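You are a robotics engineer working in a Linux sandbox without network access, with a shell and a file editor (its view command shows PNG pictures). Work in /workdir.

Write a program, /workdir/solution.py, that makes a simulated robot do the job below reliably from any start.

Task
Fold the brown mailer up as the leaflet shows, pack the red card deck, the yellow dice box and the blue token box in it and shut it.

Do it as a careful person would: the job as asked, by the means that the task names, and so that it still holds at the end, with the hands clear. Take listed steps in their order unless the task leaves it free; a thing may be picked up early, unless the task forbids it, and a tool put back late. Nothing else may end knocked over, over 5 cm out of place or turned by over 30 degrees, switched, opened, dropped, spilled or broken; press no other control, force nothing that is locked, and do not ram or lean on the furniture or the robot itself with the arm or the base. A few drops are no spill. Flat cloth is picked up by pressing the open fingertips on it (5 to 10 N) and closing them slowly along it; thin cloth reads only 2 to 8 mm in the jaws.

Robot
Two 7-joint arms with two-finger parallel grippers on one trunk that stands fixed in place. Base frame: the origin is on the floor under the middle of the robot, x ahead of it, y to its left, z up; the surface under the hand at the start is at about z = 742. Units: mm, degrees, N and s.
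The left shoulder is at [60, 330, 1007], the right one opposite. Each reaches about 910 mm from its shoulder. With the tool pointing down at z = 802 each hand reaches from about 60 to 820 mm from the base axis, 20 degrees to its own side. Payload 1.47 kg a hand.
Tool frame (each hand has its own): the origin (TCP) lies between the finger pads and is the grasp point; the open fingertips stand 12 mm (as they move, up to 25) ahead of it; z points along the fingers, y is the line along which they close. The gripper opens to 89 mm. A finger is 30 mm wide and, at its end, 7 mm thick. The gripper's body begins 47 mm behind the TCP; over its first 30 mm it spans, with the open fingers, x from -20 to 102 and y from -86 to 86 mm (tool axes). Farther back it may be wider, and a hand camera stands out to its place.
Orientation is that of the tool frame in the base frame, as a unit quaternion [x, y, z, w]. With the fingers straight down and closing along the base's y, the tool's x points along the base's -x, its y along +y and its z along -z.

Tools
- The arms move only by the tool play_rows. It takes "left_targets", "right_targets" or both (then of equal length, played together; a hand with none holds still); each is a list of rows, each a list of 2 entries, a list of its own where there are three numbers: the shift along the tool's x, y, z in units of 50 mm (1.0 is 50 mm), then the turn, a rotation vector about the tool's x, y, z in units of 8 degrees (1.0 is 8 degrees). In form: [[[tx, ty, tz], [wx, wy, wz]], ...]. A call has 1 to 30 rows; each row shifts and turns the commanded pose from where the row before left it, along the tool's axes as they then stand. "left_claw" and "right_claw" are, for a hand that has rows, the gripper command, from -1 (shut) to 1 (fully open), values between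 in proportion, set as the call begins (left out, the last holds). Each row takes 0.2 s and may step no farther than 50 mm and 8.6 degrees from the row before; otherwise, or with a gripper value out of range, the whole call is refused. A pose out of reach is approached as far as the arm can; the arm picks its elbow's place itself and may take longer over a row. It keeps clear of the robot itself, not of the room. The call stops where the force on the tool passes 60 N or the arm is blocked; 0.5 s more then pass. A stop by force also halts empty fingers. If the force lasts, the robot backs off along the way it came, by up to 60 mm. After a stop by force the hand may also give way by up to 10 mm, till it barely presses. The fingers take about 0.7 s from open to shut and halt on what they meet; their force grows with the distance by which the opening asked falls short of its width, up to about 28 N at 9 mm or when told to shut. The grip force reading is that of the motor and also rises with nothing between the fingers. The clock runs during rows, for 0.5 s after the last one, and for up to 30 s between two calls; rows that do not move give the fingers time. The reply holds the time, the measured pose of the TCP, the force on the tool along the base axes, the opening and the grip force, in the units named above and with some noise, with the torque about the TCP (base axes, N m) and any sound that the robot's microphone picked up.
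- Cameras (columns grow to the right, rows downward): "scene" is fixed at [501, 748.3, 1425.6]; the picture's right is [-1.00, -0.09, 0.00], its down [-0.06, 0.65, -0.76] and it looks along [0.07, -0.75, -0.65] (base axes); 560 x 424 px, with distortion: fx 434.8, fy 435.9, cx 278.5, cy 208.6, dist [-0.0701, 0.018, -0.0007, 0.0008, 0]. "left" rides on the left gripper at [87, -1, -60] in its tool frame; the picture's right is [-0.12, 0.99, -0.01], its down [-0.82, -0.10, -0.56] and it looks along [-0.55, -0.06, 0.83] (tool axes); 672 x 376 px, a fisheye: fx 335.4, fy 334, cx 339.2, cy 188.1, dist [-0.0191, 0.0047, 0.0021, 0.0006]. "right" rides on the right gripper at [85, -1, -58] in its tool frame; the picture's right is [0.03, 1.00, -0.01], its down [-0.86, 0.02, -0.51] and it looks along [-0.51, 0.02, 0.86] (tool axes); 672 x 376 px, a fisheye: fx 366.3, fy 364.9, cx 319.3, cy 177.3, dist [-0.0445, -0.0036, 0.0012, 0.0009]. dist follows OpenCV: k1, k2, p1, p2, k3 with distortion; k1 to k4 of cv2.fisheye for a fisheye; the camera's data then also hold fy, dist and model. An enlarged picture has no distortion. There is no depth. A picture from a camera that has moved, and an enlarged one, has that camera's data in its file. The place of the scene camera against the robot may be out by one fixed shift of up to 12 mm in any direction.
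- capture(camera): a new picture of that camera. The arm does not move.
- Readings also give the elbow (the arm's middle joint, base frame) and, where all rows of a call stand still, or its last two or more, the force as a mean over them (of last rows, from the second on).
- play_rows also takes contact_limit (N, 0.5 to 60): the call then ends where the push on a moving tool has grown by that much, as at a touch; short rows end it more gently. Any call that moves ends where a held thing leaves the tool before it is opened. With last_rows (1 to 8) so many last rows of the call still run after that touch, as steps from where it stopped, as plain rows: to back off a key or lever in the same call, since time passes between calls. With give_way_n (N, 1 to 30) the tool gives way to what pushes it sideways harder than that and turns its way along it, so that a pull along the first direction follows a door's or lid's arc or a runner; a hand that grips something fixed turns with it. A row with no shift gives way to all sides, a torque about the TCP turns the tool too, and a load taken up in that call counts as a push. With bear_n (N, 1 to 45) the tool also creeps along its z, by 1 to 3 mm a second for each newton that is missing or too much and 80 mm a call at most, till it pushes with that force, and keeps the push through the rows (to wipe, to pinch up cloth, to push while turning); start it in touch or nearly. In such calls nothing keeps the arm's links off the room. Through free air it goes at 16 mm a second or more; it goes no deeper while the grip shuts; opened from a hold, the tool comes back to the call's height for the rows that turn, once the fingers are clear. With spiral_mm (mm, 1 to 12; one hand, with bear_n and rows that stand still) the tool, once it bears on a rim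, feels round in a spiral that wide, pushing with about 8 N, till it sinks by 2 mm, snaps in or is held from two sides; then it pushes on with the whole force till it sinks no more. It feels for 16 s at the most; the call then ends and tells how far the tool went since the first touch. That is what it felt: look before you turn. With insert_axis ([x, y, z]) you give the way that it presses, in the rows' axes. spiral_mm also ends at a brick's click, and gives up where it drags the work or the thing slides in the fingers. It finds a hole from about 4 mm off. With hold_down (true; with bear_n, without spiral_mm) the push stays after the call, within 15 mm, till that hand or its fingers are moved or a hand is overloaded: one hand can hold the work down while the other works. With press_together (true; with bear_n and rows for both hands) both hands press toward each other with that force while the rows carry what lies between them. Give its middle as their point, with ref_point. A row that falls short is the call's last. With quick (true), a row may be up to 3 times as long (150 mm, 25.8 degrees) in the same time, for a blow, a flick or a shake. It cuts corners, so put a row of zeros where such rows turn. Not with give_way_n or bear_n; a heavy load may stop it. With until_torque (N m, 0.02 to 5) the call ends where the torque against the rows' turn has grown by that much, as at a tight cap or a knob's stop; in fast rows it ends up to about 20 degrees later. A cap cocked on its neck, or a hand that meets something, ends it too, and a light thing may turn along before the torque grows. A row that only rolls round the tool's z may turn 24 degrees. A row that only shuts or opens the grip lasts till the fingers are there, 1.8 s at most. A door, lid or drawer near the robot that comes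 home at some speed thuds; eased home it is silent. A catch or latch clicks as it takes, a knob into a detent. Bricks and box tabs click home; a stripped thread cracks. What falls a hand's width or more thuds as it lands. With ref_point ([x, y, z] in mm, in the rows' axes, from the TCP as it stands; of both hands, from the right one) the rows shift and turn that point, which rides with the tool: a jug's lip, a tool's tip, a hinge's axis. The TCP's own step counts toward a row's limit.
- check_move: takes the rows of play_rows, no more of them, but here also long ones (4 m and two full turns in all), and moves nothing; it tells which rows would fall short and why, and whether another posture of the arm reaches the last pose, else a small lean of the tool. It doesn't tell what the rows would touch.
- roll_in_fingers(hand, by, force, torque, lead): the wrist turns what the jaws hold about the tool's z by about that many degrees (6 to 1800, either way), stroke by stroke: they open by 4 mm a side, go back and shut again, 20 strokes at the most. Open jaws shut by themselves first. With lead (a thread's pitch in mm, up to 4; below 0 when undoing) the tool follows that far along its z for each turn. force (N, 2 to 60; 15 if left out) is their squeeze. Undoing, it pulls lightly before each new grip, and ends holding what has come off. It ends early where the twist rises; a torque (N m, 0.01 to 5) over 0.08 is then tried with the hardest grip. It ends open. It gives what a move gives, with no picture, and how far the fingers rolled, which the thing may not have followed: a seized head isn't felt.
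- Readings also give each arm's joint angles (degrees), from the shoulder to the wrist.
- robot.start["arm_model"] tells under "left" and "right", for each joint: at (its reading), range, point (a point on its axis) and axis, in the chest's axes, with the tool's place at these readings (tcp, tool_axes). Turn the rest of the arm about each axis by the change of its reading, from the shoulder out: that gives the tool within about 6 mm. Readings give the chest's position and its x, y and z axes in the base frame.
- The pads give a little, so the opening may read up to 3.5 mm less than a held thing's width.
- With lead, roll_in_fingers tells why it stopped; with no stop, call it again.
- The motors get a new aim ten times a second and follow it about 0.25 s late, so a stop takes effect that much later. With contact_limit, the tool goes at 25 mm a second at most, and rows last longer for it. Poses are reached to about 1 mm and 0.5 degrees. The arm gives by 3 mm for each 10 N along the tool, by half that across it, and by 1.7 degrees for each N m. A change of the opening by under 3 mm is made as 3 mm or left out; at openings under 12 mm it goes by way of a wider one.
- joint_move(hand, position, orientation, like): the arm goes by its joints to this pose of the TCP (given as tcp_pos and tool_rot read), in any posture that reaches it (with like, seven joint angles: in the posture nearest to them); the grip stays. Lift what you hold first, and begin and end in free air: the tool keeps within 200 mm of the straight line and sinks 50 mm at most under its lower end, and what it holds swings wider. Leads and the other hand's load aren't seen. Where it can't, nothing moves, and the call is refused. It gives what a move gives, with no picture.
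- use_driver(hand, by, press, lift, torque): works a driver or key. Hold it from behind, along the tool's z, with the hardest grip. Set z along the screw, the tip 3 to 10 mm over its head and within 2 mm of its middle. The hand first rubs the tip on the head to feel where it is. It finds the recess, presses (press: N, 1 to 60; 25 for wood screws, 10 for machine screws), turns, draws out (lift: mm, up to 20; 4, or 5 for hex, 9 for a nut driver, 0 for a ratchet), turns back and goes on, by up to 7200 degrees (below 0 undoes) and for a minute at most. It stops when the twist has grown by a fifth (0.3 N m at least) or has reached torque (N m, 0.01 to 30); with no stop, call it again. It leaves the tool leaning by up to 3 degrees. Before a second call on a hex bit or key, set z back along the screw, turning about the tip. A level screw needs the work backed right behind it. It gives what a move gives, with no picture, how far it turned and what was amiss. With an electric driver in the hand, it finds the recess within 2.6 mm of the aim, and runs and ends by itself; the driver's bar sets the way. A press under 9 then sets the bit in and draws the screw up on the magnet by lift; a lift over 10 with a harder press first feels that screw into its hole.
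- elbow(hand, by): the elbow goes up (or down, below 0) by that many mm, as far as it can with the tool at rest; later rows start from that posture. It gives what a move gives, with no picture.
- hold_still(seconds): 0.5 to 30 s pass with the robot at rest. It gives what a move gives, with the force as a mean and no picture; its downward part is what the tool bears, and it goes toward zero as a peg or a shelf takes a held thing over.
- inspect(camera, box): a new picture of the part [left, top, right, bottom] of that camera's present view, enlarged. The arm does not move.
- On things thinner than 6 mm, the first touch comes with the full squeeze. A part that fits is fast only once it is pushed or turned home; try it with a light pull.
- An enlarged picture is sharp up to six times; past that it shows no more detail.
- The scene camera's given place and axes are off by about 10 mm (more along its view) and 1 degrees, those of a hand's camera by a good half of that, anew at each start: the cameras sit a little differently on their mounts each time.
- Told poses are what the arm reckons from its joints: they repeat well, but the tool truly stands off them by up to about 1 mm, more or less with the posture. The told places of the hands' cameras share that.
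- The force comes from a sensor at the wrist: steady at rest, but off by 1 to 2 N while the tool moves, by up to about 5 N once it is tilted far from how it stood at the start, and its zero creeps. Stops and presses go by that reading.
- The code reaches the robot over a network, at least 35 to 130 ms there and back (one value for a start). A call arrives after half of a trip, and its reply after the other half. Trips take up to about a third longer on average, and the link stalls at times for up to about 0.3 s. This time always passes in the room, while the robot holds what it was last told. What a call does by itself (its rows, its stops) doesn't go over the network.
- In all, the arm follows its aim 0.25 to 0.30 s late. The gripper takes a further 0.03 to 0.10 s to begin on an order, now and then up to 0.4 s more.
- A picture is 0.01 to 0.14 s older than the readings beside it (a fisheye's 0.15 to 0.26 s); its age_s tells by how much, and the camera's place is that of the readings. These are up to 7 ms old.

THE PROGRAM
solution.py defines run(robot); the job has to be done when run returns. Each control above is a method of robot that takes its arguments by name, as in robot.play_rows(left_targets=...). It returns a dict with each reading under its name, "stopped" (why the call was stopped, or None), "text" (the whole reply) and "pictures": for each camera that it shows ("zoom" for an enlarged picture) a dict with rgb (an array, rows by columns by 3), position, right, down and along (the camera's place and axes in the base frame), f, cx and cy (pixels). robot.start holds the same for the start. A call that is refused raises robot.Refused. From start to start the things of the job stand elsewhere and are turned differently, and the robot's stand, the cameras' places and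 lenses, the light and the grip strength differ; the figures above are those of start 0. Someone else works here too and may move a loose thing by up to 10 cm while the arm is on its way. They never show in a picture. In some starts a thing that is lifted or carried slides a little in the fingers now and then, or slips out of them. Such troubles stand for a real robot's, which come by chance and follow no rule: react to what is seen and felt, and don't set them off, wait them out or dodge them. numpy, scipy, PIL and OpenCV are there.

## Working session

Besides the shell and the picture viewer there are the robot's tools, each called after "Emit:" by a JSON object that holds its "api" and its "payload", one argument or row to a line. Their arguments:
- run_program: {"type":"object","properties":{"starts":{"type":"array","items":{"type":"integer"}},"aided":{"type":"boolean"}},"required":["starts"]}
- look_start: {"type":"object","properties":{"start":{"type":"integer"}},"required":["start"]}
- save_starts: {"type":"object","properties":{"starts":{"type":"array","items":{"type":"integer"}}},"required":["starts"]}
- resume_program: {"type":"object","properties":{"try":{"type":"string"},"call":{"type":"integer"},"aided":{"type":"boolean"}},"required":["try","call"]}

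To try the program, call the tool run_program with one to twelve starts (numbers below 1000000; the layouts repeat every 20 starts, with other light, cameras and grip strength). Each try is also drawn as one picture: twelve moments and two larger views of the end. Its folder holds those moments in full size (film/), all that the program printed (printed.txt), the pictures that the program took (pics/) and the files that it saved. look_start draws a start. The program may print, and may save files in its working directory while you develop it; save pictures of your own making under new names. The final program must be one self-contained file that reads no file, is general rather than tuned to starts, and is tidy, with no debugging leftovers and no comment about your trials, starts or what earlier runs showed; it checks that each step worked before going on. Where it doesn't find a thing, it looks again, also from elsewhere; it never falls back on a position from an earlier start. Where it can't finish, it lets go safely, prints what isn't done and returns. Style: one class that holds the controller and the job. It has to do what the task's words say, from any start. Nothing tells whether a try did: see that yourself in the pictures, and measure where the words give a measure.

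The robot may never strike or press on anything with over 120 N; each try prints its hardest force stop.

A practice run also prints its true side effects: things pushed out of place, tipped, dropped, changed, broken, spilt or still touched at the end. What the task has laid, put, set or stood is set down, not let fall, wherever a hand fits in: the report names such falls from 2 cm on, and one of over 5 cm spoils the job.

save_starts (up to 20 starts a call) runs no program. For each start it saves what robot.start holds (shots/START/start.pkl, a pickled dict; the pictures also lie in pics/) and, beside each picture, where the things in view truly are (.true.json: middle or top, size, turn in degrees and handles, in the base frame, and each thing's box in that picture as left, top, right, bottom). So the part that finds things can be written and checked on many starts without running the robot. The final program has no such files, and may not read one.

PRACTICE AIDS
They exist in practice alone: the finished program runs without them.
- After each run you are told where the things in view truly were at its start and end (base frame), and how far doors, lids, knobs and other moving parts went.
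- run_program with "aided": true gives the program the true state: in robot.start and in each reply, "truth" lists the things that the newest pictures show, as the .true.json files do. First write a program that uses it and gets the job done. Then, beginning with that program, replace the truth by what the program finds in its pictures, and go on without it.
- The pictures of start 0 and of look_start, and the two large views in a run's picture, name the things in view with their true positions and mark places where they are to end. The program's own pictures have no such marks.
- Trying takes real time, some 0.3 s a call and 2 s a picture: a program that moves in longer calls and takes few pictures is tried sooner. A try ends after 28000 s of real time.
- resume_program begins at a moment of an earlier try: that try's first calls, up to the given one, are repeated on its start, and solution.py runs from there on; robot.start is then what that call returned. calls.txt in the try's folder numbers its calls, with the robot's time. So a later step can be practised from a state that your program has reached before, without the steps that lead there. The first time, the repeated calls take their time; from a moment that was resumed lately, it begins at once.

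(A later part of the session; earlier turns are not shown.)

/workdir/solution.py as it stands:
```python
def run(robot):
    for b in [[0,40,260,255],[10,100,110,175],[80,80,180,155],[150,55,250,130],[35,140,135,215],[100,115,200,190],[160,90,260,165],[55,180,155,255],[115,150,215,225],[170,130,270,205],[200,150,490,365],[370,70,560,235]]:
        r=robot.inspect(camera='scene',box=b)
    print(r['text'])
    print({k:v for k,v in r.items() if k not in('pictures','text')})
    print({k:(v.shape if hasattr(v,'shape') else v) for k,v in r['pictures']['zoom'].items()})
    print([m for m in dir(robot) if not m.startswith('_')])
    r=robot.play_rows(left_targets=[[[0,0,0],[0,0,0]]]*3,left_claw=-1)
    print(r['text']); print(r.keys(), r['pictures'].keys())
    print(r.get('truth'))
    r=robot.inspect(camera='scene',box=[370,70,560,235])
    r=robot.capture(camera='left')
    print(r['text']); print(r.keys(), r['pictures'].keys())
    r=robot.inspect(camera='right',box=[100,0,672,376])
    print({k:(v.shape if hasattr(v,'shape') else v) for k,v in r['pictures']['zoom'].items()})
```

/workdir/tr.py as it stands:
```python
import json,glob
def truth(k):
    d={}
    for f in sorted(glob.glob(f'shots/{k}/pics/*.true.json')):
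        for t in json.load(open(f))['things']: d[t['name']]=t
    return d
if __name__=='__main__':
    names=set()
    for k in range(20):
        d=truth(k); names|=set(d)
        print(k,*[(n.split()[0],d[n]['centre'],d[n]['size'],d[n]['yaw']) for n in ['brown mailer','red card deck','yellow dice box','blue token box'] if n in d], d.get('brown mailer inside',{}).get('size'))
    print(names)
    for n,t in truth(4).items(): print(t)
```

Emit:
{"api": "run_program", "payload": {
  "starts": [8],
  "aided": true
}}

```text
start 8: the program ran to its end; ended at 4 s after 16 calls; force stops 0; side effects: none; picture: runs/002_start8/film.png
truly, at the start (base frame, mm): brown mailer middle [520.0, -38.0, 733.0], turned -122.0 degrees; red card deck middle [682.0, 248.0, 739.0], turned -121.0 degrees; brown mailer inside top [524.0, -40.0, 734.0], turned -122.0 degrees; yellow dice box middle [418.0, -390.0, 739.0], turned -47.0 degrees; blue token box middle [605.0, -364.0, 739.0], turned 143.0 degrees; brown mailer right inner wall middle [404.0, -226.0, 733.0], turned to 0.0 degrees (shut 90.0, open 0.0); brown mailer right wall top middle [426.0, -191.0, 733.0], turned to 0.0 degrees (shut 90.0, open 0.0); brown mailer right back ear middle [539.0, -196.0, 733.0], turned to 0.0 degrees (shut 90.0, open 0.0); brown mailer right outer wall middle [447.0, -156.0, 733.0], turned to -0.0 degrees (shut 90.0, open 0.0); brown mailer right lid wing middle [628.0, -243.0, 733.0], turned to 0.0 degrees (shut 90.0, open 0.0); brown mailer right front ear middle [370.0, -92.0, 733.0], turned to -0.0 degrees (shut 90.0, open 0.0); brown mailer front wall middle [435.0, 15.0, 733.0], turned to 0.0 degrees (shut 90.0, open 0.0); brown mailer back wall middle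 [606.0, -91.0, 733.0], turned to -0.0 degrees (shut 90.0, open 0.0); brown mailer left front ear middle [502.0, 121.0, 733.0], turned to -0.0 degrees (shut 90.0, open 0.0); canister middle [397.0, -588.0, 814.0], turned -68.0 degrees; brown mailer lid middle [690.0, -142.0, 733.0], turned to -0.0 degrees (shut 90.0, open 0.0)
truly, at the end (base frame, mm): brown mailer middle [520.0, -38.0, 733.0], turned -122.0 degrees; red card deck middle [682.0, 248.0, 739.0], turned -121.0 degrees; brown mailer inside top [524.0, -40.0, 734.0], turned -122.0 degrees; yellow dice box middle [418.0, -390.0, 739.0], turned -47.0 degrees; blue token box middle [605.0, -364.0, 739.0], turned 143.0 degrees; brown mailer right inner wall middle [404.0, -226.0, 733.0], turned to 0.0 degrees (shut 90.0, open 0.0); brown mailer right wall top middle [426.0, -191.0, 733.0], turned to 0.0 degrees (shut 90.0, open 0.0); brown mailer right back ear middle [539.0, -196.0, 733.0], turned to 0.0 degrees (shut 90.0, open 0.0); brown mailer right outer wall middle [447.0, -156.0, 733.0], turned to -0.0 degrees (shut 90.0, open 0.0); brown mailer right lid wing middle [628.0, -243.0, 733.0], turned to 0.0 degrees (shut 90.0, open 0.0); brown mailer right front ear middle [370.0, -92.0, 733.0], turned to -0.0 degrees (shut 90.0, open 0.0); brown mailer front wall middle [435.0, 15.0, 733.0], turned to 0.0 degrees (shut 90.0, open 0.0); brown mailer back wall middle [606.0, -91.0, 733.0], turned to -0.0 degrees (shut 90.0, open 0.0); brown mailer left front ear middle [502.0, 121.0, 733.0], turned to -0.0 degrees (shut 90.0, open 0.0); canister middle [397.0, -588.0, 814.0], turned -68.0 degrees; brown mailer lid middle [690.0, -142.0, 733.0], turned to -0.0 degrees (shut 90.0, open 0.0)
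truly, parts that move: brown mailer right inner wall turns from 90 (shut) to 0 (open) degrees: 0 at the start, 0 to 0 on the way, 0 at the end; brown mailer right wall top turns from 90 (shut) to 0 (open) degrees: 0 at the start, 0 to 0 on the way, 0 at the end; brown mailer right back ear turns from 90 (shut) to 0 (open) degrees: 0 at the start, 0 to 0 on the way, 0 at the end; brown mailer right outer wall turns from 90 (shut) to 0 (open) degrees: -0 at the start, -0 to -0 on the way, -0 at the end; brown mailer right lid wing turns from 90 (shut) to 0 (open) degrees: 0 at the start, 0 to 0 on the way, 0 at the end; brown mailer right front ear turns from 90 (shut) to 0 (open) degrees: -0 at the start, -0 to -0 on the way, -0 at the end; brown mailer front wall turns from 90 (shut) to 0 (open) degrees: 0 at the start, 0 to 0 on the way, 0 at the end; brown mailer back wall turns from 90 (shut) to 0 (open) degrees: -0 at the start, -0 to -0 on the way, -0 at the end
 143.0, 'tilt': 0, 'foot_top_z': [731.0, 746.0]}, {'name': 'brown mailer right inner wall', 'centre': [404.0, -226.0, 733.0], 'handles': [[389.0, -251.0, 733.0]], 'moves': 'turns', 'axis': [-0.85, 0.53, 0.0], 'pivot': [424.0, -194.0, 733.0], 'now': 0.0, 'shut_open': [90.0, 0.0]}, {'name': 'brown mailer right wall top', 'centre': [426.0, -191.0, 733.0], 'moves': 'turns', 'axis': [-0.85, 0.53, 0.0], 'pivot': [428.0, -188.0, 733.0], 'now': 0.0, 'shut_open': [90.0, 0.0]}, {'name': 'brown mailer right back ear', 'centre': [539.0, -196.0, 733.0], 'handles': [[524.0, -212.0, 733.0]], 'moves': 'turns', 'axis': [-0.85, 0.53, 0.0], 'pivot': [555.0, -174.0, 733.0], 'now': 0.0, 'shut_open': [90.0, 0.0]}, {'name': 'brown mailer right outer wall', 'centre': [447.0, -156.0, 733.0], 'moves': 'turns', 'axis': [-0.85, 0.53,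 0.0], 'pivot': [467.0, -124.0, 733.0], 'now': -0.0, 'shut_open': [90.0, 0.0]}, {'name': 'brown mailer right lid wing', 'centre': [628.0, -243.0, 733.0], 'handles': [[622.0, -275.0, 733.0]], 'moves': 'turns', 'axis': [-0.85, 0.53, 0.0], 'pivot': [641.0, -217.0, 733.0], 'now': 0.0, 'shut_open': [90.0, 0.0]}, {'name': 'brown mailer right front ear', 'centre': [370.0, -92.0, 733.0], 'handles': [[363.0, -112.0, 733.0]], 'moves': 'turns', 'axis': [-0.85, 0.53, 0.0], 'pivot': [383.0, -68.0, 733.0], 'now': -0.0, 'shut_open': [90.0, 0.0]}, {'name': 'brown mailer front wall', 'centre': [435.0, 15.0, 733.0], 'moves': 'turns', 'axis': [0.53, 0.85, 0.0], 'pivot': [467.0, -5.0, 733.0], 'now': 0.0, 'shut_open': [90.0, 0.0]}, {'name': 'brown mailer back wall', 'centre': [606.0, -91.0, 733.0], 'moves': 'turns', 'axis': [-0.53, -0.85, 0.0], 'pivot': [574.0, -71.0, 733.0], 'now': -0.0, 'shut_open': [90.0, 0.0]}, {'name': 'brown mailer left front ear', 'centre': [502.0, 121.0, 733.0], 'handles': [[517.0, 136.0, 733.0]], 'moves': 'turns', 'axis': [0.85, -0.53, 0.0], 'pivot': [485.0, 98.0, 733.0], 'now': -0.0, 'shut_open': [90.0, 0.0]}, {'name': 'canister', 'centre': [397.0, -588.0, 814.0], 'size': [112.0, 112.0, 165.0], 'yaw': -68.0, 'tilt': 0, 'foot_top_z': [731.0, 896.0]}, {'name': 'brown mailer lid', 'centre': [690.0, -142.0, 733.0], 'moves': 'turns', 'axis': [-0.53, -0.85, 0.0], 'pivot': [638.0, -110.0, 733.0], 'now': -0.0, 'shut_open': [90.0, 0.0]}]
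taken
dict_keys(['stopped', 'text', 'taken', 'truth', 'pictures']) dict_keys(['left'])
{'position': (3,), 'right': (3,), 'down': (3,), 'along': (3,), 'f': 156.7, 'cx': 335.8, 'cy': 335.8, 'age_s': 0.2, 'rgb': (672, 672, 3)}
```

```bash
cd /workdir; ls -R runs/002_start8; cut -c1-900 runs/002_start8/printed.txt; cat runs/002_start8/calls.txt; python3 -c "
from PIL import Image
import glob
for f in sorted(glob.glob('runs/002_start8/pics/*.png')): print(f,Image.open(f).size)"
```

```text
runs/002_start8:
calls.txt
film
film.png
pics
printed.txt
solution.py

runs/002_start8/film:
00_0s.png
01_0s.png
02_0s.png
03_0s.png
04_0s.png
05_0s.png
06_4s.png
07_4s.png
08_4s.png
09_4s.png
10_4s.png
11_4s.png

runs/002_start8/pics:
000_left.json
000_left.png
000_right.json
000_right.png
000_scene.json
000_scene.png
001_zoom.json
001_zoom.png
002_zoom.json
002_zoom.png
003_zoom.json
003_zoom.png
004_zoom.json
004_zoom.png
005_zoom.json
005_zoom.png
006_zoom.json
006_zoom.png
007_zoom.json
007_zoom.png
008_zoom.json
008_zoom.png
009_zoom.json
009_zoom.png
010_zoom.json
010_zoom.png
011_zoom.json
011_zoom.png
012_zoom.json
012_zoom.png
014_zoom.json
014_zoom.png
015_left.json
015_left.png
016_zoom.json
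016_zoom.png
2.51 times; it has an f, cx and cy of its own
{'stopped': None, '2.51 times; it has an f, cx and cy of its own': '', 'truth': [{'name': 'brown mailer', 'centre': [520.0, -38.0, 733.0], 'size': [202.0, 125.0, 3.0], 'yaw': -122.0, 'tilt': 0, 'foot_top_z': [731.0, 734.0]}, {'name': 'red card deck', 'centre': [682.0, 248.0, 739.0], 'size': [88.0, 57.0, 15.0], 'yaw': -121.0, 'tilt': 0, 'foot_top_z': [731.0, 747.0]}, {'name': 'brown mailer inside', 'top': [524.0, -40.0, 734.0], 'size': [157.0, 98.0], 'yaw': -122.0}, {'name': 'yellow dice box', 'centre': [418.0, -390.0, 739.0], 'size': [86.0, 37.0, 16.0], 'yaw': -47.0, 'tilt': 0, 'foot_top_z': [731.0, 748.0]}, {'name': 'blue token box', 'centre': [605.0, -364.0, 739.0], 'size': [76.0, 52.0, 15.0], 'yaw': 143.0, 'tilt': 0, 'foot_top_z': [731.0, 746.0]}, {'name': 'brown mailer right inner wall', 'centre': [404.0, -226.0, 733.0], 'handles': [[389.0, -251.0, 733.0]], 'moves': 'turns', 'axis': 
{'position': (3,), 'right': (3,), 'down': (3,), 'along': (3,), 'f': 1244.5, 'cx': -167.5, 'cy': 358.7, 'age_s': 0.095, 'rgb': (420, 560, 3)}
['Refused', 'start']
time: 3.2
left_tcp_pos: [386.5, 62.5, 1055.5]
left_tool_rot: [0.0, 1.0, 0.0, 0.0]
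left_contact_force: [-0.1, 0.0, 0.1]
left_mean force: [-0.02, -0.01, -0.03]
left_wrist_torque: [0.01, -0.02, 0.0]
left_opening: 0.0
left_grip_force: 22.4
left_joint angles: [37.3, -11.2, 1.8, 114.3, 0.4, 76.9, -141.0]
left_elbow: [55.1, 332.1, 1305.1]
right_tcp_pos: [456.5, -275.5, 977.3]
right_tool_rot: [-0.002, 1.0, 0.0, 0.0]
right_contact_force: [-0.1, 0.1, -0.1]
right_mean force: [-0.08, -0.01, 0.01]
right_wrist_torque: [-0.01, -0.01, 0.0]
right_opening: 88.8
right_grip_force: 0.0
right_joint angles: [82.3, -35.1, -62.7, 127.6, -32.2, 73.2, -145.3]
right_elbow: [86.1, -483.9, 1261.1]
left joints allow a turn about the tool's z of: [30.0, -320.0]
chest position: [0.0, -0.0, 1007.0]
chest axes: [[1.0, 0.0, 0.0], [0.0, 1.0, 0.0], [0.0, 0.0, 1.0]]
dict_keys(['stopped', 'text', 'time', 'left_tcp_pos', 'left_tool_rot', 'left_contact_force', 'left_mean force', 'left_wrist_torque', 'left_opening', 'left_grip_force', 'left_joint angles', 'left_elbow', 'right_tcp_pos', 'right_tool_rot', 'right_contact_force', 'right_mean force', 'right_wrist_torque', 'right_opening', 'right_grip_force', 'right_joint angles', 'right_elbow', "left joints allow a turn about the tool's z of", 'chest position', 'chest axes', 'truth', 'pictures']) dict_keys([])
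[{'name': 'brown mailer', 'centre': [520.0, -38.0, 733.0], 'size': [202.0, 125.0, 3.0], 'yaw': -122.0, 'tilt': 0, 'foot_top_z': [731.0, 734.0]}, {'name': 'red card deck', 'centre': [682.0, 248.0, 739.0], 'size': [88.0, 57.0, 15.0], 'yaw': -121.0, 'tilt': 0, 'foot_top_z': [731.0, 747.0]}, {'name': 'brown mailer inside', 'top': [524.0, -40.0, 734.0], 'size': [157.0, 98.0], 'yaw': -122.0}, {'name': 'yellow dice box', 'centre': [418.0, -390.0, 739.0], 'size': [86.0, 37.0, 16.0], 'yaw': -47.0, 'tilt': 0, 'foot_top_z': [731.0, 748.0]}, {'name': 'blue token box', 'centre': [605.0, -364.0, 739.0], 'size': [76.0, 52.0, 15.0], 'yaw': 143.0, 'tilt': 0, 'foot_top_z': [731.0, 746.0]}, {'name': 'brown mailer right inner wall', 'centre': [404.0, -226.0, 733.0], 'handles': [[389.0, -251.0, 733.0]], 'moves': 'turns', 'axis': [-0.85, 0.53, 0.0], 'pivot': [424.0, -194.0, 733.0], 'now': 0.0, 'shut_open': [9
taken
dict_keys(['stopped', 'text', 'taken', 'truth', 'pictures']) dict_keys(['left'])
{'position': (3,), 'right': (3,), 'down': (3,), 'along': (3,), 'f': 156.7, 'cx': 335.8, 'cy': 335.8, 'age_s': 0.2, 'rgb': (672, 672, 3)}
1 0.1 s inspect
2 0.2 s inspect
3 0.3 s inspect
4 0.5 s inspect
5 0.6 s inspect
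6 0.7 s inspect
7 0.8 s inspect
8 0.9 s inspect
9 1.1 s inspect
10 1.2 s inspect
11 1.3 s inspect
12 1.4 s inspect
13 3.2 s play_rows
14 3.4 s inspect
15 3.5 s capture
16 3.6 s inspect
runs/002_start8/pics/000_left.png (672, 376)
runs/002_start8/pics/000_right.png (672, 376)
runs/002_start8/pics/000_scene.png (560, 424)
runs/002_start8/pics/001_zoom.png (560, 420)
runs/002_start8/pics/002_zoom.png (560, 420)
runs/002_start8/pics/003_zoom.png (560, 420)
runs/002_start8/pics/004_zoom.png (560, 420)
runs/002_start8/pics/005_zoom.png (560, 420)
runs/002_start8/pics/006_zoom.png (560, 420)
runs/002_start8/pics/007_zoom.png (560, 420)
runs/002_start8/pics/008_zoom.png (560, 420)
runs/002_start8/pics/009_zoom.png (560, 420)
runs/002_start8/pics/010_zoom.png (560, 420)
runs/002_start8/pics/011_zoom.png (560, 420)
runs/002_start8/pics/012_zoom.png (560, 420)
runs/002_start8/pics/014_zoom.png (560, 420)
runs/002_start8/pics/015_left.png (672, 376)
runs/002_start8/pics/016_zoom.png (672, 672)
```

View /workdir/runs/002_start8/film.png

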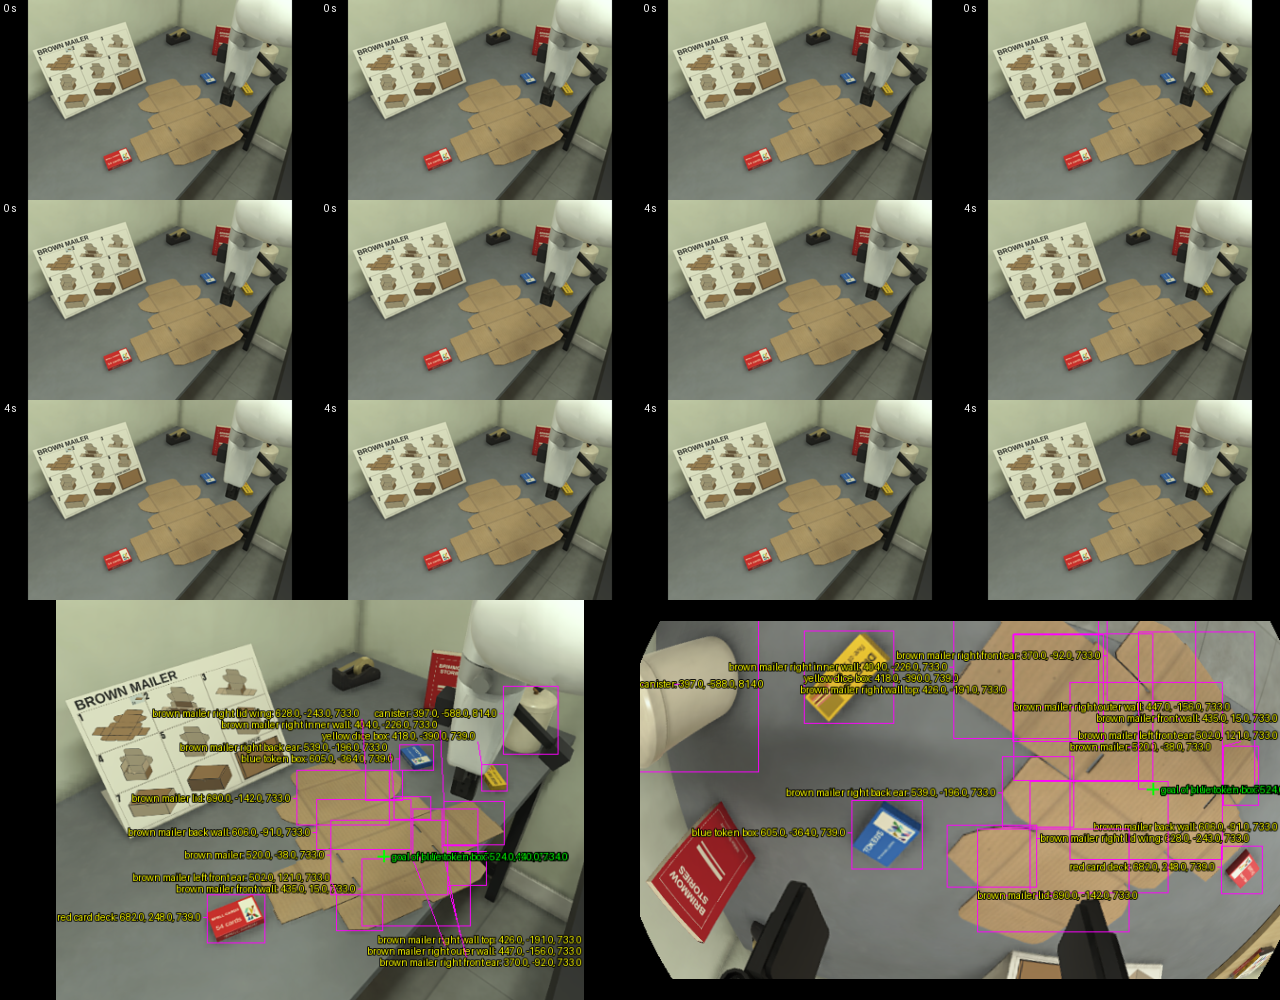

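```bash
cd /workdir; cat > mont.py <<'E'
import sys
from PIL import Image, ImageDraw
def mont(out,cols,files,scale=1.0):
    ims=[Image.open(f).convert('RGB') for f in files]
    ims=[i.resize((int(i.width*scale),int(i.height*scale)),Image.LANCZOS) if scale!=1 else i for i in ims]
    w=max(i.width for i in ims);h=max(i.height for i in ims)
    rows=(len(ims)+cols-1)//cols
    im=Image.new('RGB',(w*cols,h*rows))
    d=ImageDraw.Draw(im)
    for k,i in enumerate(ims):
        im.paste(i,((k%cols)*w,(k//cols)*h))
        d.rectangle([(k%cols)*w,(k//cols)*h,(k%cols)*w+6*len(files[k].split('/')[-1]),(k//cols)*h+12],fill='black')
        d.text(((k%cols)*w+2,(k//cols)*h),files[k].split('/')[-1][:-4],fill='yellow')
    im.save(out)
if __name__=='__main__':
    mont(sys.argv[1],int(sys.argv[2]),sys.argv[4:],float(sys.argv[3]))
E
P=runs/002_start8/pics; python3 mont.py v/a.png 3 1 $P/00[2-9]_zoom.png $P/010_zoom.png;  python3 mont.py v/b.png 2 1 $P/001_zoom.png $P/011_zoom.png $P/012_zoom.png $P/014_zoom.png
```

```text
(no output)
```

View /workdir/v/a.png

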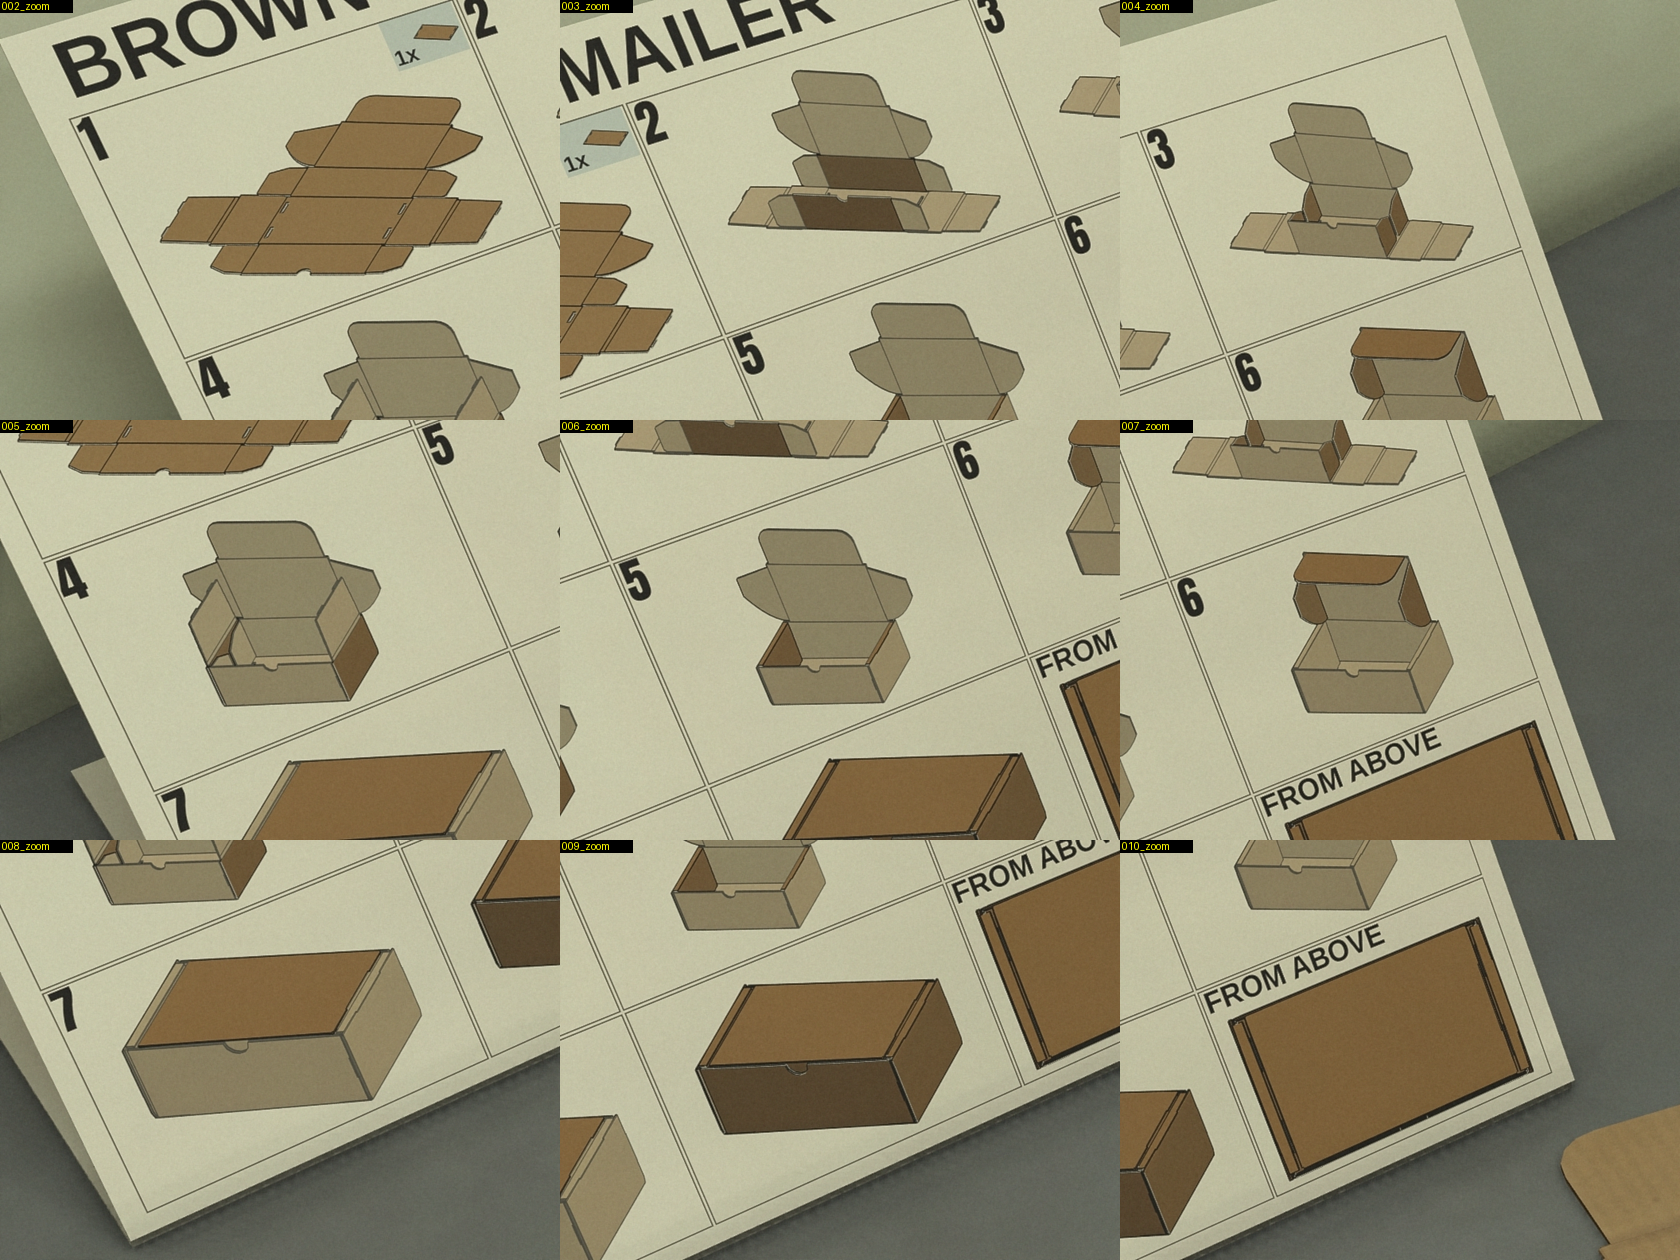

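View /workdir/v/b.png

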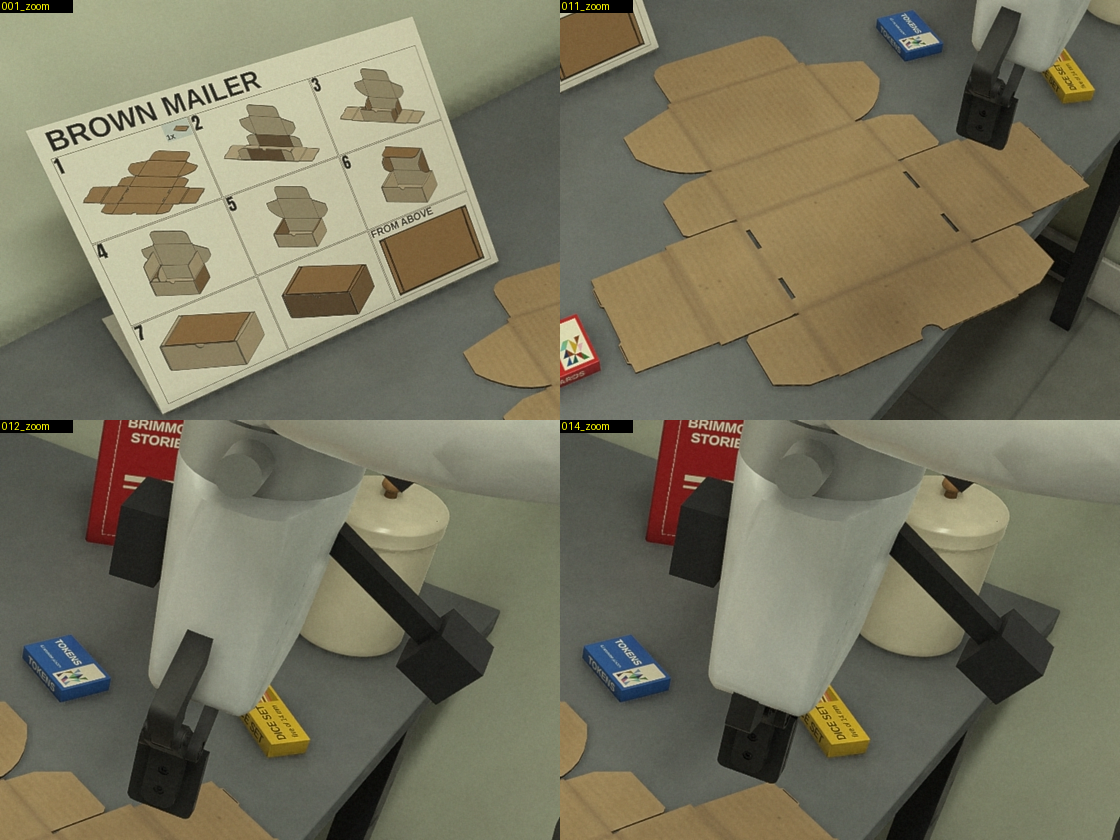

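```bash
cd /workdir; python3 -c "
import numpy,scipy,cv2;print(numpy.__version__,scipy.__version__,cv2.__version__)
try:
    import matplotlib; print('mpl')
except Exception as e: print(e)
"; which gcc g++ cc
cat > geo.py <<'E'
from tr import truth
import numpy as np
for k in range(20):
    d=truth(k); m=d['brown mailer']; a=np.radians(m['yaw']+90)
    c=np.array(m['centre'][:2]); ev=np.array([np.cos(a),np.sin(a)]); eu=np.array([-np.sin(a),np.cos(a)])
    L,W=m['size'][:2]
    def f(n,key):
        o=[]
        for s in ['left ','right ','']:
            t=d.get('brown mailer '+s+n)
            if t:
                p=np.array(t[key]).reshape(-1)[:2]-c; o.append([abs(p@eu)-L/2,abs(p@ev)-W/2])
        return np.mean(o,0).round(1) if o else np.array([np.nan]*2)
    print(k,L,W,'top',f('wall top','pivot')[0],'in',f('inner wall','pivot')[0],f('inner wall','centre')[0],f('inner wall','handles')[0],'fw',f('front wall','centre')[1],'fe',f('front ear','pivot'),f('front ear','centre'),f('front ear','handles'),'lid',f('lid','pivot')[1],f('lid','centre')[1],'wing',f('lid wing','pivot'),f('lid wing','handles'))
E
python3 geo.py
```

```text
2.3.5 1.16.1 4.12.0
No module named 'matplotlib'
0 199.0 121.0 top 72.3 in 79.5 115.0 143.4 fw 36.8 fe [-2.9 37.5] [23.4 35.4] [43.6 31.5] lid 71.6 131.3 wing [-12.6 129.9] [ 42.6 143.6]
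1 194.0 108.0 top 73.3 in 79.8 115.8 144.4 fw 36.1 fe [-3.3 37.6] [21.2 35.6] [39.7 31.6] lid nan nan wing [nan nan] [nan nan]
2 208.0 116.0 top 65.7 in 72.6 104.8 129.5 fw 32.4 fe [-3.3 33.3] [22.5 31.5] [42.1 28.5] lid nan nan wing [nan nan] [nan nan]
3 187.0 112.0 top 69.2 in 76.3 110.8 137.3 fw 34.4 fe [-3.5 36. ] [21.8 33.8] [41.2 30.4] lid nan nan wing [nan nan] [nan nan]
4 182.0 123.0 top 68.5 in 75.5 109.0 135.0 fw 33.5 fe [-3.5 34.5] [23.5 32.5] [44.5 29. ] lid nan nan wing [nan nan] [nan nan]
5 216.0 122.0 top 65.7 in 72.2 104.0 128.9 fw 31.8 fe [-3.1 32.6] [24.2 30.8] [44.4 27.6] lid nan nan wing [-11.4 123.6] [ 36.3 137.3]
6 197.0 124.0 top 68.2 in 74.9 108.6 134.2 fw 33.6 fe [-4.1 35.4] [23.5 33.7] [44.4 30.2] lid nan nan wing [nan nan] [nan nan]
7 187.0 125.0 top 64.5 in 71.0 102.8 127.0 fw 32.8 fe [-3.3 33.1] [24.5 31.1] [45.3 28.4] lid nan nan wing [nan nan] [nan nan]
8 202.0 125.0 top 75.0 in 82.2 119.9 149.1 fw 37.7 fe [-3.6 38.5] [24.3 36.6] [45.  31.8] lid 75.7 136.8 wing [-13.3 135. ] [ 45.9 149.6]
9 193.0 112.0 top 74.5 in 81.2 118.0 147.5 fw 37.1 fe [-3.2 38.7] [22.1 36. ] [41.2 31.8] lid 74.7 129.3 wing [-10.8 127.6] [ 47. 139.]
10 209.0 108.0 top 67.6 in 74.2 107.9 133.6 fw 33.6 fe [-3.3 34.1] [20.8 32.1] [39.5 28.6] lid nan nan wing [nan nan] [nan nan]
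11 188.0 107.0 top 71.5 in 78.2 113.6 141.3 fw 36.0 fe [-3.4 36.4] [21.2 34.4] [39.3 30.4] lid nan nan wing [nan nan] [nan nan]
12 200.0 110.0 top 69.1 in 75.4 108.9 135.0 fw 34.8 fe [-2.9 35.8] [21.6 33.7] [40.5 30.1] lid nan nan wing [nan nan] [nan nan]
13 216.0 115.0 top 66.9 in 73.5 106.3 131.8 fw nan fe [-3.2 33.6] [21.9 32. ] [41.8 29. ] lid nan nan wing [-10.9 120.6] [ 38.6 133.1]
14 195.0 108.0 top 72.7 in 79.8 115.6 143.3 fw 35.4 fe [-3.4 37. ] [20.8 34.6] [39.1 30.3] lid nan nan wing [nan nan] [nan nan]
15 182.0 118.0 top 65.2 in 71.9 104.1 128.2 fw 32.4 fe [-3.2 33.1] [23.  30.9] [42.9 28.1] lid nan nan wing [nan nan] [nan nan]
16 197.0 118.0 top 75.0 in 81.5 118.5 148.0 fw 37.0 fe [-3.5 38. ] [23. 36.] [43.  31.5] lid nan nan wing [-10.8 130.6] [ 47.  142.6]
17 208.0 110.0 top 74.5 in 81.0 118.0 146.5 fw 37.0 fe [-3.  38.5] [21.5 36. ] [40.5 31.5] lid nan nan wing [nan nan] [nan nan]
18 203.0 110.0 top 71.2 in 78.0 113.0 140.7 fw 34.8 fe [-2.8 36.4] [21.7 34.4] [40.4 30.2] lid nan nan wing [nan nan] [nan nan]
19 189.0 124.0 top 72.0 in 79.1 114.7 142.8 fw nan fe [-3.1 37.3] [23.9 35.3] [44.5 30.8] lid nan nan wing [-12.  130.9] [ 43.  144.8]which: no gcc in (/usr/local/sbin:/usr/local/bin:/usr/sbin:/usr/bin:/sbin:/bin)
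which: no g++ in (/usr/local/sbin:/usr/local/bin:/usr/sbin:/usr/bin:/sbin:/bin)
which: no cc in (/usr/local/sbin:/usr/local/bin:/usr/sbin:/usr/bin:/sbin:/bin)
```

```bash
cd /workdir; cat > lib.py <<'E'
import numpy as np
from scipy.spatial.transform import Rotation as Rot
HANDS=('left','right')
def unit(v):
    v=np.asarray(v,float); return v/np.linalg.norm(v)
def aim(z,x):
    z=unit(z); x=np.asarray(x,float); x=unit(x-z*(x@z)); return np.column_stack([x,np.cross(z,x),z])
def turn(axis,deg): return Rot.from_rotvec(unit(axis)*np.radians(deg)).as_matrix()
X,Y,Z=np.eye(3)
def V(*a): return np.array(a,float)
def sind(a): return np.sin(np.radians(a))
def cosd(a): return np.cos(np.radians(a))
np.set_printoptions(precision=1,suppress=True,linewidth=200)
class Base:
    def __init__(s,robot):
        s.robot=robot; s.r=robot.start; s.truth={}; s.cmd={}
        s.O=np.zeros(3); s.F=np.eye(3)
        if 'left_tcp_pos' not in s.r: s.r=robot.hold_still(seconds=0.5)
        s.note(s.r); s.sync()
    def note(s,r):
        if 'left_tcp_pos' in r: s.r=r
        s.fresh={t['name'].replace('brown mailer ',''):t for t in r.get('truth',[])}
        s.truth.update(s.fresh); return r
    def sync(s,hands=HANDS):
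        for h in hands: s.cmd[h]=s.meas_w(h)
    def meas_w(s,h): return np.array(s.r[h+'_tcp_pos']),Rot.from_quat(s.r[h+'_tool_rot']).as_matrix()
    def loc(s,pose): return s.F.T@(pose[0]-s.O),s.F.T@pose[1]
    def at(s,h,tip=(0,0,0)):
        p,R=s.loc(s.meas_w(h)); return p+R@V(*tip)
    def pose(s,h,tip=(0,0,0)):
        p,R=s.loc(s.cmd[h]); return p+R@V(*tip),R
    def force(s,h): return s.F.T@np.array(s.r.get(h+'_mean force',s.r[h+'_contact_force']))
    def frame_truth(s):
        m=s.truth['brown mailer']; s.F=turn(Z,m['yaw']+90); s.O=V(*m['centre'][:2],m['foot_top_z'][0]); s.L,s.W=m['size'][:2]
    def ang(s):
        sh=lambda n:''.join(w[0] for w in n.split()).upper()
        m=s.fresh.get('brown mailer')
        return ' '.join(f"{sh(n)}={t['now']:.0f}" for n,t in sorted(s.fresh.items()) if 'now' in t and abs(t['now'])>0.5)+(f" M={s.F.T@(V(*m['centre'])-s.O)} {m['yaw']} t{m['tilt']}" if m else '')
    def go(s,left=None,right=None,tip=(0,0,0),step=40,dstep=8,still=0,**kw):
        paths={h:([p] if isinstance(p,tuple) else list(p)) for h,p in zip(HANDS,(left,right)) if p is not None}
        tips=tip if isinstance(tip,dict) else {h:tip for h in HANDS}
        n=max(map(len,paths.values())); dense={h:[] for h in paths}; cur={h:s.pose(h,tips[h]) for h in paths}
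        for i in range(n):
            nxt={h:paths[h][min(i,len(paths[h])-1)] for h in paths}
            w={h:Rot.from_matrix(cur[h][1].T@nxt[h][1]).as_rotvec() for h in paths}
            k=int(np.ceil(max(1,*[max(np.linalg.norm(nxt[h][0]-cur[h][0])/step,np.degrees(np.linalg.norm(w[h]))/dstep) for h in paths])-1e-6))
            for h in paths:
                for j in range(1,k+1):
                    R=cur[h][1]@Rot.from_rotvec(w[h]*j/k).as_matrix(); p=cur[h][0]+(nxt[h][0]-cur[h][0])*j/k-R@V(*tips[h])
                    dense[h].append((s.O+s.F@p,s.F@R))
            cur=nxt
        for h in paths: dense[h]+=[dense[h][-1]]*still
        N=len(next(iter(dense.values())))
        for a in range(0,N,30):
            args=dict(kw)
            for h in paths:
                rows=[]; p,R=s.cmd[h]
                for q,Q in dense[h][a:a+30]:
                    rows.append([(R.T@(q-p)/50).tolist(),(Rot.from_matrix(R.T@Q).as_rotvec(degrees=True)/8).tolist()]); p,R=q,Q
                args[h+'_targets']=rows; s.cmd[h]=(p,R)
            s.note(s.robot.play_rows(**args))
            if s.r['stopped']:
                print('  stopped:',s.r['stopped']); s.sync(paths); break
        return s.r
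    def claw(s,h,mm):
        return s.go(**{h:s.pose(h),h+'_claw':mm/44.5-1})
    def zoom(s,p,half=60,cam='scene'):
        c=s.scene; d=s.O+s.F@V(*p)-c['position']; u=c['cx']+c['f']*(d@c['right'])/(d@c['along']); v=c['cy']+c['f']*(d@c['down'])/(d@c['along'])
        return s.note(s.robot.inspect(camera=cam,box=[int(max(0,u-half)),int(max(0,v-half*.75)),int(min(560,u+half)),int(min(424,v+half*.75))]))
    def rep(s,tag,tip=(0,0,25),hands=HANDS):
        print(tag,*[f"{h[0]}:{s.at(h,tip)} e{s.at(h,tip)-s.pose(h,tip)[0]} f{s.force(h)}" for h in hands],s.ang(),*[l for l in s.r['text'].split('\n') if 'sound' in l or 'heard' in l])
E
cat > e1.py <<'E'
def run(robot):
    s=Base(robot); s.scene=robot.start['pictures']['scene']; s.frame_truth(); T=(0,0,25)
    D=aim(-Z,-X)
    # top view
    s.go(left=(V(0,330,250),D),right=(V(120,-20,330),turn(Y,30)@D))
    s.note(robot.capture(camera='right'))
    for b in ([100,0,540,376],[250,0,600,250],[250,130,600,376]): s.note(robot.inspect(camera='right',box=b))
    # finger look
    s.go(left=(V(0,330,150),turn(Z,90)@D),right=(V(0,0,60),D),right_claw=-1,tip=T)
    s.zoom(V(0,330,200),60); s.claw('left',0); s.zoom(V(0,330,200),50)
    s.go(left=(V(0,285,20),D),tip=T)
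    s.rep('pre')
    s.go(right=(V(0,0,15),D),tip=T)
    s.go(right=(V(0,0,-15),D),tip=T,step=1,contact_limit=3); s.rep('touch R'); print(s.r['text'])
    s.go(right=s.pose('right'),still=3); s.rep('still')
    p=s.pose('right')[0]; s.go(right=(p-3*Z,D),still=3); s.rep('press')
    s.go(left=(V(0,285,-10),D),tip=T,step=1,contact_limit=3); s.rep('touch L')
    s.go(left=s.pose('left'),still=3); s.rep('still')
    for i in range(4):
        p=s.pose('left')[0]; s.go(left=(p+.5*Z,D),still=3); s.rep('up')
    s.zoom(V(0,200,0),60); s.rep('z')
E
cat lib.py e1.py > solution.py
```

```text
(no output)
```

Emit:
{"api": "run_program", "payload": {
  "starts": [1],
  "aided": true
}}

```text
start 1: the program ran to its end; ended at 29 s after 21 calls; force stops 0; side effects: order is still touched; picture: runs/003_start1/film.png
truly, at the start (base frame, mm): brown mailer middle [529.0, -87.0, 732.0], turned -93.0 degrees; red card deck middle [639.0, 283.0, 739.0], turned 34.0 degrees; brown mailer inside top [533.0, -88.0, 733.0], turned -93.0 degrees; yellow dice box middle [715.0, -290.0, 738.0], turned -2.0 degrees; blue token box middle [616.0, -442.0, 738.0], turned -3.0 degrees; brown mailer left front ear middle [446.0, 36.0, 732.0], turned to -0.0 degrees (shut 90.0, open 0.0); brown mailer right inner wall middle [517.0, -300.0, 732.0], turned to 0.0 degrees (shut 90.0, open 0.0); brown mailer front wall middle [439.0, -82.0, 732.0], turned to -0.0 degrees (shut 90.0, open 0.0); brown mailer left outer wall middle [536.0, 46.0, 732.0], turned to -0.0 degrees (shut 90.0, open 0.0); brown mailer left wall top middle [539.0, 86.0, 732.0], turned to 0.0 degrees (shut 90.0, open 0.0); brown mailer right wall top middle [519.0, -261.0, 732.0], turned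 to 0.0 degrees (shut 90.0, open 0.0); brown mailer left inner wall middle [541.0, 125.0, 732.0], turned to 0.0 degrees (shut 90.0, open 0.0); brown mailer right front ear middle [433.0, -200.0, 732.0], turned to -0.0 degrees (shut 90.0, open 0.0); brown mailer right outer wall middle [521.0, -221.0, 732.0], turned to -0.0 degrees (shut 90.0, open 0.0); brown mailer left back ear middle [625.0, 26.0, 732.0], turned to 0.0 degrees (shut 90.0, open 0.0); brown mailer right back ear middle [612.0, -210.0, 732.0], turned to 0.0 degrees (shut 90.0, open 0.0)
truly, at the end (base frame, mm): brown mailer middle [529.0, -87.0, 732.0], turned -93.0 degrees; red card deck middle [639.0, 283.0, 739.0], turned 34.0 degrees; brown mailer inside top [533.0, -87.0, 733.0], turned -93.0 degrees; yellow dice box middle [715.0, -290.0, 738.0], turned -2.0 degrees; blue token box middle [616.0, -442.0, 738.0], turned -3.0 degrees; brown mailer left inner wall middle [541.0, 126.0, 732.0], turned to -0.0 degrees (shut 90.0, open 0.0); brown mailer right outer wall middle [521.0, -221.0, 732.0], turned to 0.0 degrees (shut 90.0, open 0.0); brown mailer left wall top middle [539.0, 87.0, 732.0], turned to 0.0 degrees (shut 90.0, open 0.0); brown mailer right front ear middle [433.0, -200.0, 732.0], turned to 0.0 degrees (shut 90.0, open 0.0); brown mailer front wall middle [438.0, -82.0, 732.0], turned to 0.0 degrees (shut 90.0, open 0.0); brown mailer right wall top middle [519.0, -261.0, 732.0], turned to -0.0 degrees (shut 90.0, open 0.0); brown mailer right back ear middle [611.0, -210.0, 732.0], turned to 0.0 degrees (shut 90.0, open 0.0); brown mailer left outer wall middle [536.0, 47.0, 732.0], turned to -0.0 degrees (shut 90.0, open 0.0); brown mailer back wall middle [620.0, -92.0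, 732.0], turned to -0.0 degrees (shut 90.0, open 0.0); brown mailer left front ear middle [446.0, 36.0, 732.0], turned to 0.0 degrees (shut 90.0, open 0.0); brown mailer right inner wall middle [517.0, -300.0, 732.0], turned to 0.0 degrees (shut 90.0, open 0.0)
truly, parts that move: brown mailer left front ear turns from 90 (shut) to 0 (open) degrees: -0 at the start, -0 to -0 on the way, 0 at the end; brown mailer right inner wall turns from 90 (shut) to 0 (open) degrees: 0 at the start, 0 to 0 on the way, 0 at the end; brown mailer front wall turns from 90 (shut) to 0 (open) degrees: -0 at the start, -0 to -0 on the way, 0 at the end; brown mailer left outer wall turns from 90 (shut) to 0 (open) degrees: -0 at the start, -0 to -0 on the way, -0 at the end; brown mailer left wall top turns from 90 (shut) to 0 (open) degrees: 0 at the start, 0 to 0 on the way, 0 at the end; brown mailer right wall top turns from 90 (shut) to 0 (open) degrees: 0 at the start, 0 to 0 on the way, -0 at the end; brown mailer left inner wall turns from 90 (shut) to 0 (open) degrees: 0 at the start, 0 to 0 on the way, -0 at the end; brown mailer right front ear turns from 90 (shut) to 0 (open) degrees: -0 at the start, -0 to -0 on the way, 0 at the end
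 force on the tool changed by as much as was asked; the commanded pose now lies on the row's line, as far along as the tool got
touch R l:[-33.2 242.1  38.3] e[-33.2 -42.9  18.3] f[ 0.1 -0.1 -0.1] r:[-10.3 -67.4   4.7] e[0. 0. 0.] f[ 0.3 -0.2  1.2]  M=[0. 0. 2.] -93.0 t0
time: 12.4
left_tcp_pos: [508.6, 156.5, 793.3]
left_tool_rot: [0.019, 1.0, 0.001, -0.002]
left_contact_force: [0.1, -0.1, -0.1]
left_wrist_torque: [0.01, 0.01, 0.0]
left_opening: 0.0
left_grip_force: 17.0
left_joint angles: [22.5, 17.9, -1.3, 125.6, 0.6, 36.7, -161.4]
left_elbow: [190.0, 278.2, 1270.0]
right_tcp_pos: [511.6, -153.6, 759.4]
right_tool_rot: [0.021, 0.997, -0.001, 0.072]
right_contact_force: [0.3, -0.2, 1.2]
right_wrist_torque: [0.0, -0.03, 0.0]
right_opening: 0.0
right_grip_force: 15.0
right_joint angles: [130.8, -64.0, -102.8, 125.3, -83.4, 63.0, -104.0]
right_elbow: [273.9, -500.0, 1125.0]
right joints allow a turn about the tool's z of: [300.0, -70.0]
chest position: [-0.0, 0.0, 1007.1]
chest axes: [[1.0, 0.0, 0.0], [0.0, 1.0, 0.0], [0.0, 0.0, 1.0]]
stopped in row 2 (right hand): the force on the tool changed by as much as was asked; the commanded pose now lies on the row's line, as far along as the tool got
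still l:[-33.2 242.   38.3] e[-33.2 -43.   18.3] f[ 0.  -0.1 -0. ] r:[-10.3 -67.3   4.8] e[-0.   0.1  0.1] f[ 0.2 -0.2  1. ]  M=[0. 0. 2.] -93.0 t0
press l:[-33.2 242.1  38.3] e[-33.2 -42.9  18.3] f[ 0.  -0.1 -0.1] r:[-13.7 -67.1   2.6] e[0.2 0.4 1.2] f[ 0.7 -0.8  3.1]  M=[0. 0. 2.] -93.0 t0
touch L l:[-33.1 242.2   8.3] e[-33.1 -42.8  18.3] f[ 0.2 -0.1 -0.1] r:[-13.7 -67.    2.6] e[0.2 0.4 1.2] f[ 1.  -0.5  3.3]  M=[0. 0. 2.] -93.0 t0
still l:[-33.  242.2   8.4] e[-33.  -42.8  18.4] f[ 0.2 -0.1  0. ] r:[-13.7 -67.    2.6] e[0.2 0.4 1.2] f[ 0.8 -0.6  3.5]  M=[0. 0. 2.] -93.0 t0
up l:[-33.  242.2   8.4] e[-33.  -42.8  17.9] f[ 0.1 -0.1  0. ] r:[-13.7 -67.    2.6] e[0.2 0.4 1.2] f[ 0.7 -0.6  3.5]  M=[0. 0. 2.] -93.0 t0
up l:[-33.4 242.    9.4] e[-33.4 -43.   18.4] f[0.  0.  0.1] r:[-13.7 -67.    2.6] e[0.2 0.4 1.2] f[ 0.8 -0.6  3.4]  M=[0. 0. 2.] -93.0 t0
up l:[-33.4 242.    9.4] e[-33.4 -43.   17.9] f[0.  0.1 0.1] r:[-13.7 -67.    2.6] e[0.2 0.4 1.2] f[ 0.7 -0.6  3.5]  M=[0. 0. 2.] -93.0 t0
up l:[-33.1 241.9  10.4] e[-33.1 -43.1  18.4] f[-0.1 -0.   0. ] r:[-13.7 -67.    2.6] e[0.2 0.4 1.2] f[ 0.7 -0.6  3.5]  M=[0. 0. 2.] -93.0 t0
z l:[-33.1 241.9  10.4] e[-33.1 -43.1  18.4] f[-0.1 -0.   0. ] r:[-13.7 -67.    2.6] e[0.2 0.4 1.2] f[ 0.7 -0.6  3.5]  M=[0. 0. 2.] -93.0 t0
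```

```bash
cd /workdir; head -c 600 runs/003_start1/printed.txt; cat runs/003_start1/calls.txt | head -12; P=runs/003_start1/pics; ls $P; python3 mont.py v/a.png 3 0.9 $P/002_right.png $P/0*_zoom.png
```

```text
pre l:[-33.3 242.   38.1] e[-33.3 -43.   18.1] f[ 0.1  0.1 -0.1] r:[-16.8 -68.3  48.5] e[-16.8 -68.3 -11.5] f[-0.3  0.3  0.3]  M=[0. 0. 2.] -93.0 t0
  stopped: stopped in row 2 (right hand): the force on the tool changed by as much as was asked; the commanded pose now lies on the row's line, as far along as the tool got
touch R l:[-33.2 242.1  38.3] e[-33.2 -42.9  18.3] f[ 0.1 -0.1 -0.1] r:[-10.3 -67.4   4.7] e[0. 0. 0.] f[ 0.3 -0.2  1.2]  M=[0. 0. 2.] -93.0 t0
time: 12.4
left_tcp_pos: [508.6, 156.5, 793.3]
left_tool_rot: [0.019, 1.0, 0.001, -0.002]
left_contact_force: [0.1, -0.1, -0.1]
left_w1 2.4 s play_rows
2 2.5 s capture
3 2.5 s inspect
4 2.6 s inspect
5 2.7 s inspect
6 5.7 s play_rows
7 5.8 s inspect
8 7.2 s play_rows
9 7.2 s inspect
10 10.3 s play_rows
11 11.3 s play_rows
12 12.4 s play_rows
000_left.json
000_left.png
000_right.json
000_right.png
000_scene.json
000_scene.png
002_right.json
002_right.png
003_zoom.json
003_zoom.png
004_zoom.json
004_zoom.png
005_zoom.json
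005_zoom.png
008_zoom.json
008_zoom.png
010_zoom.json
010_zoom.png
025_zoom.json
025_zoom.png
```

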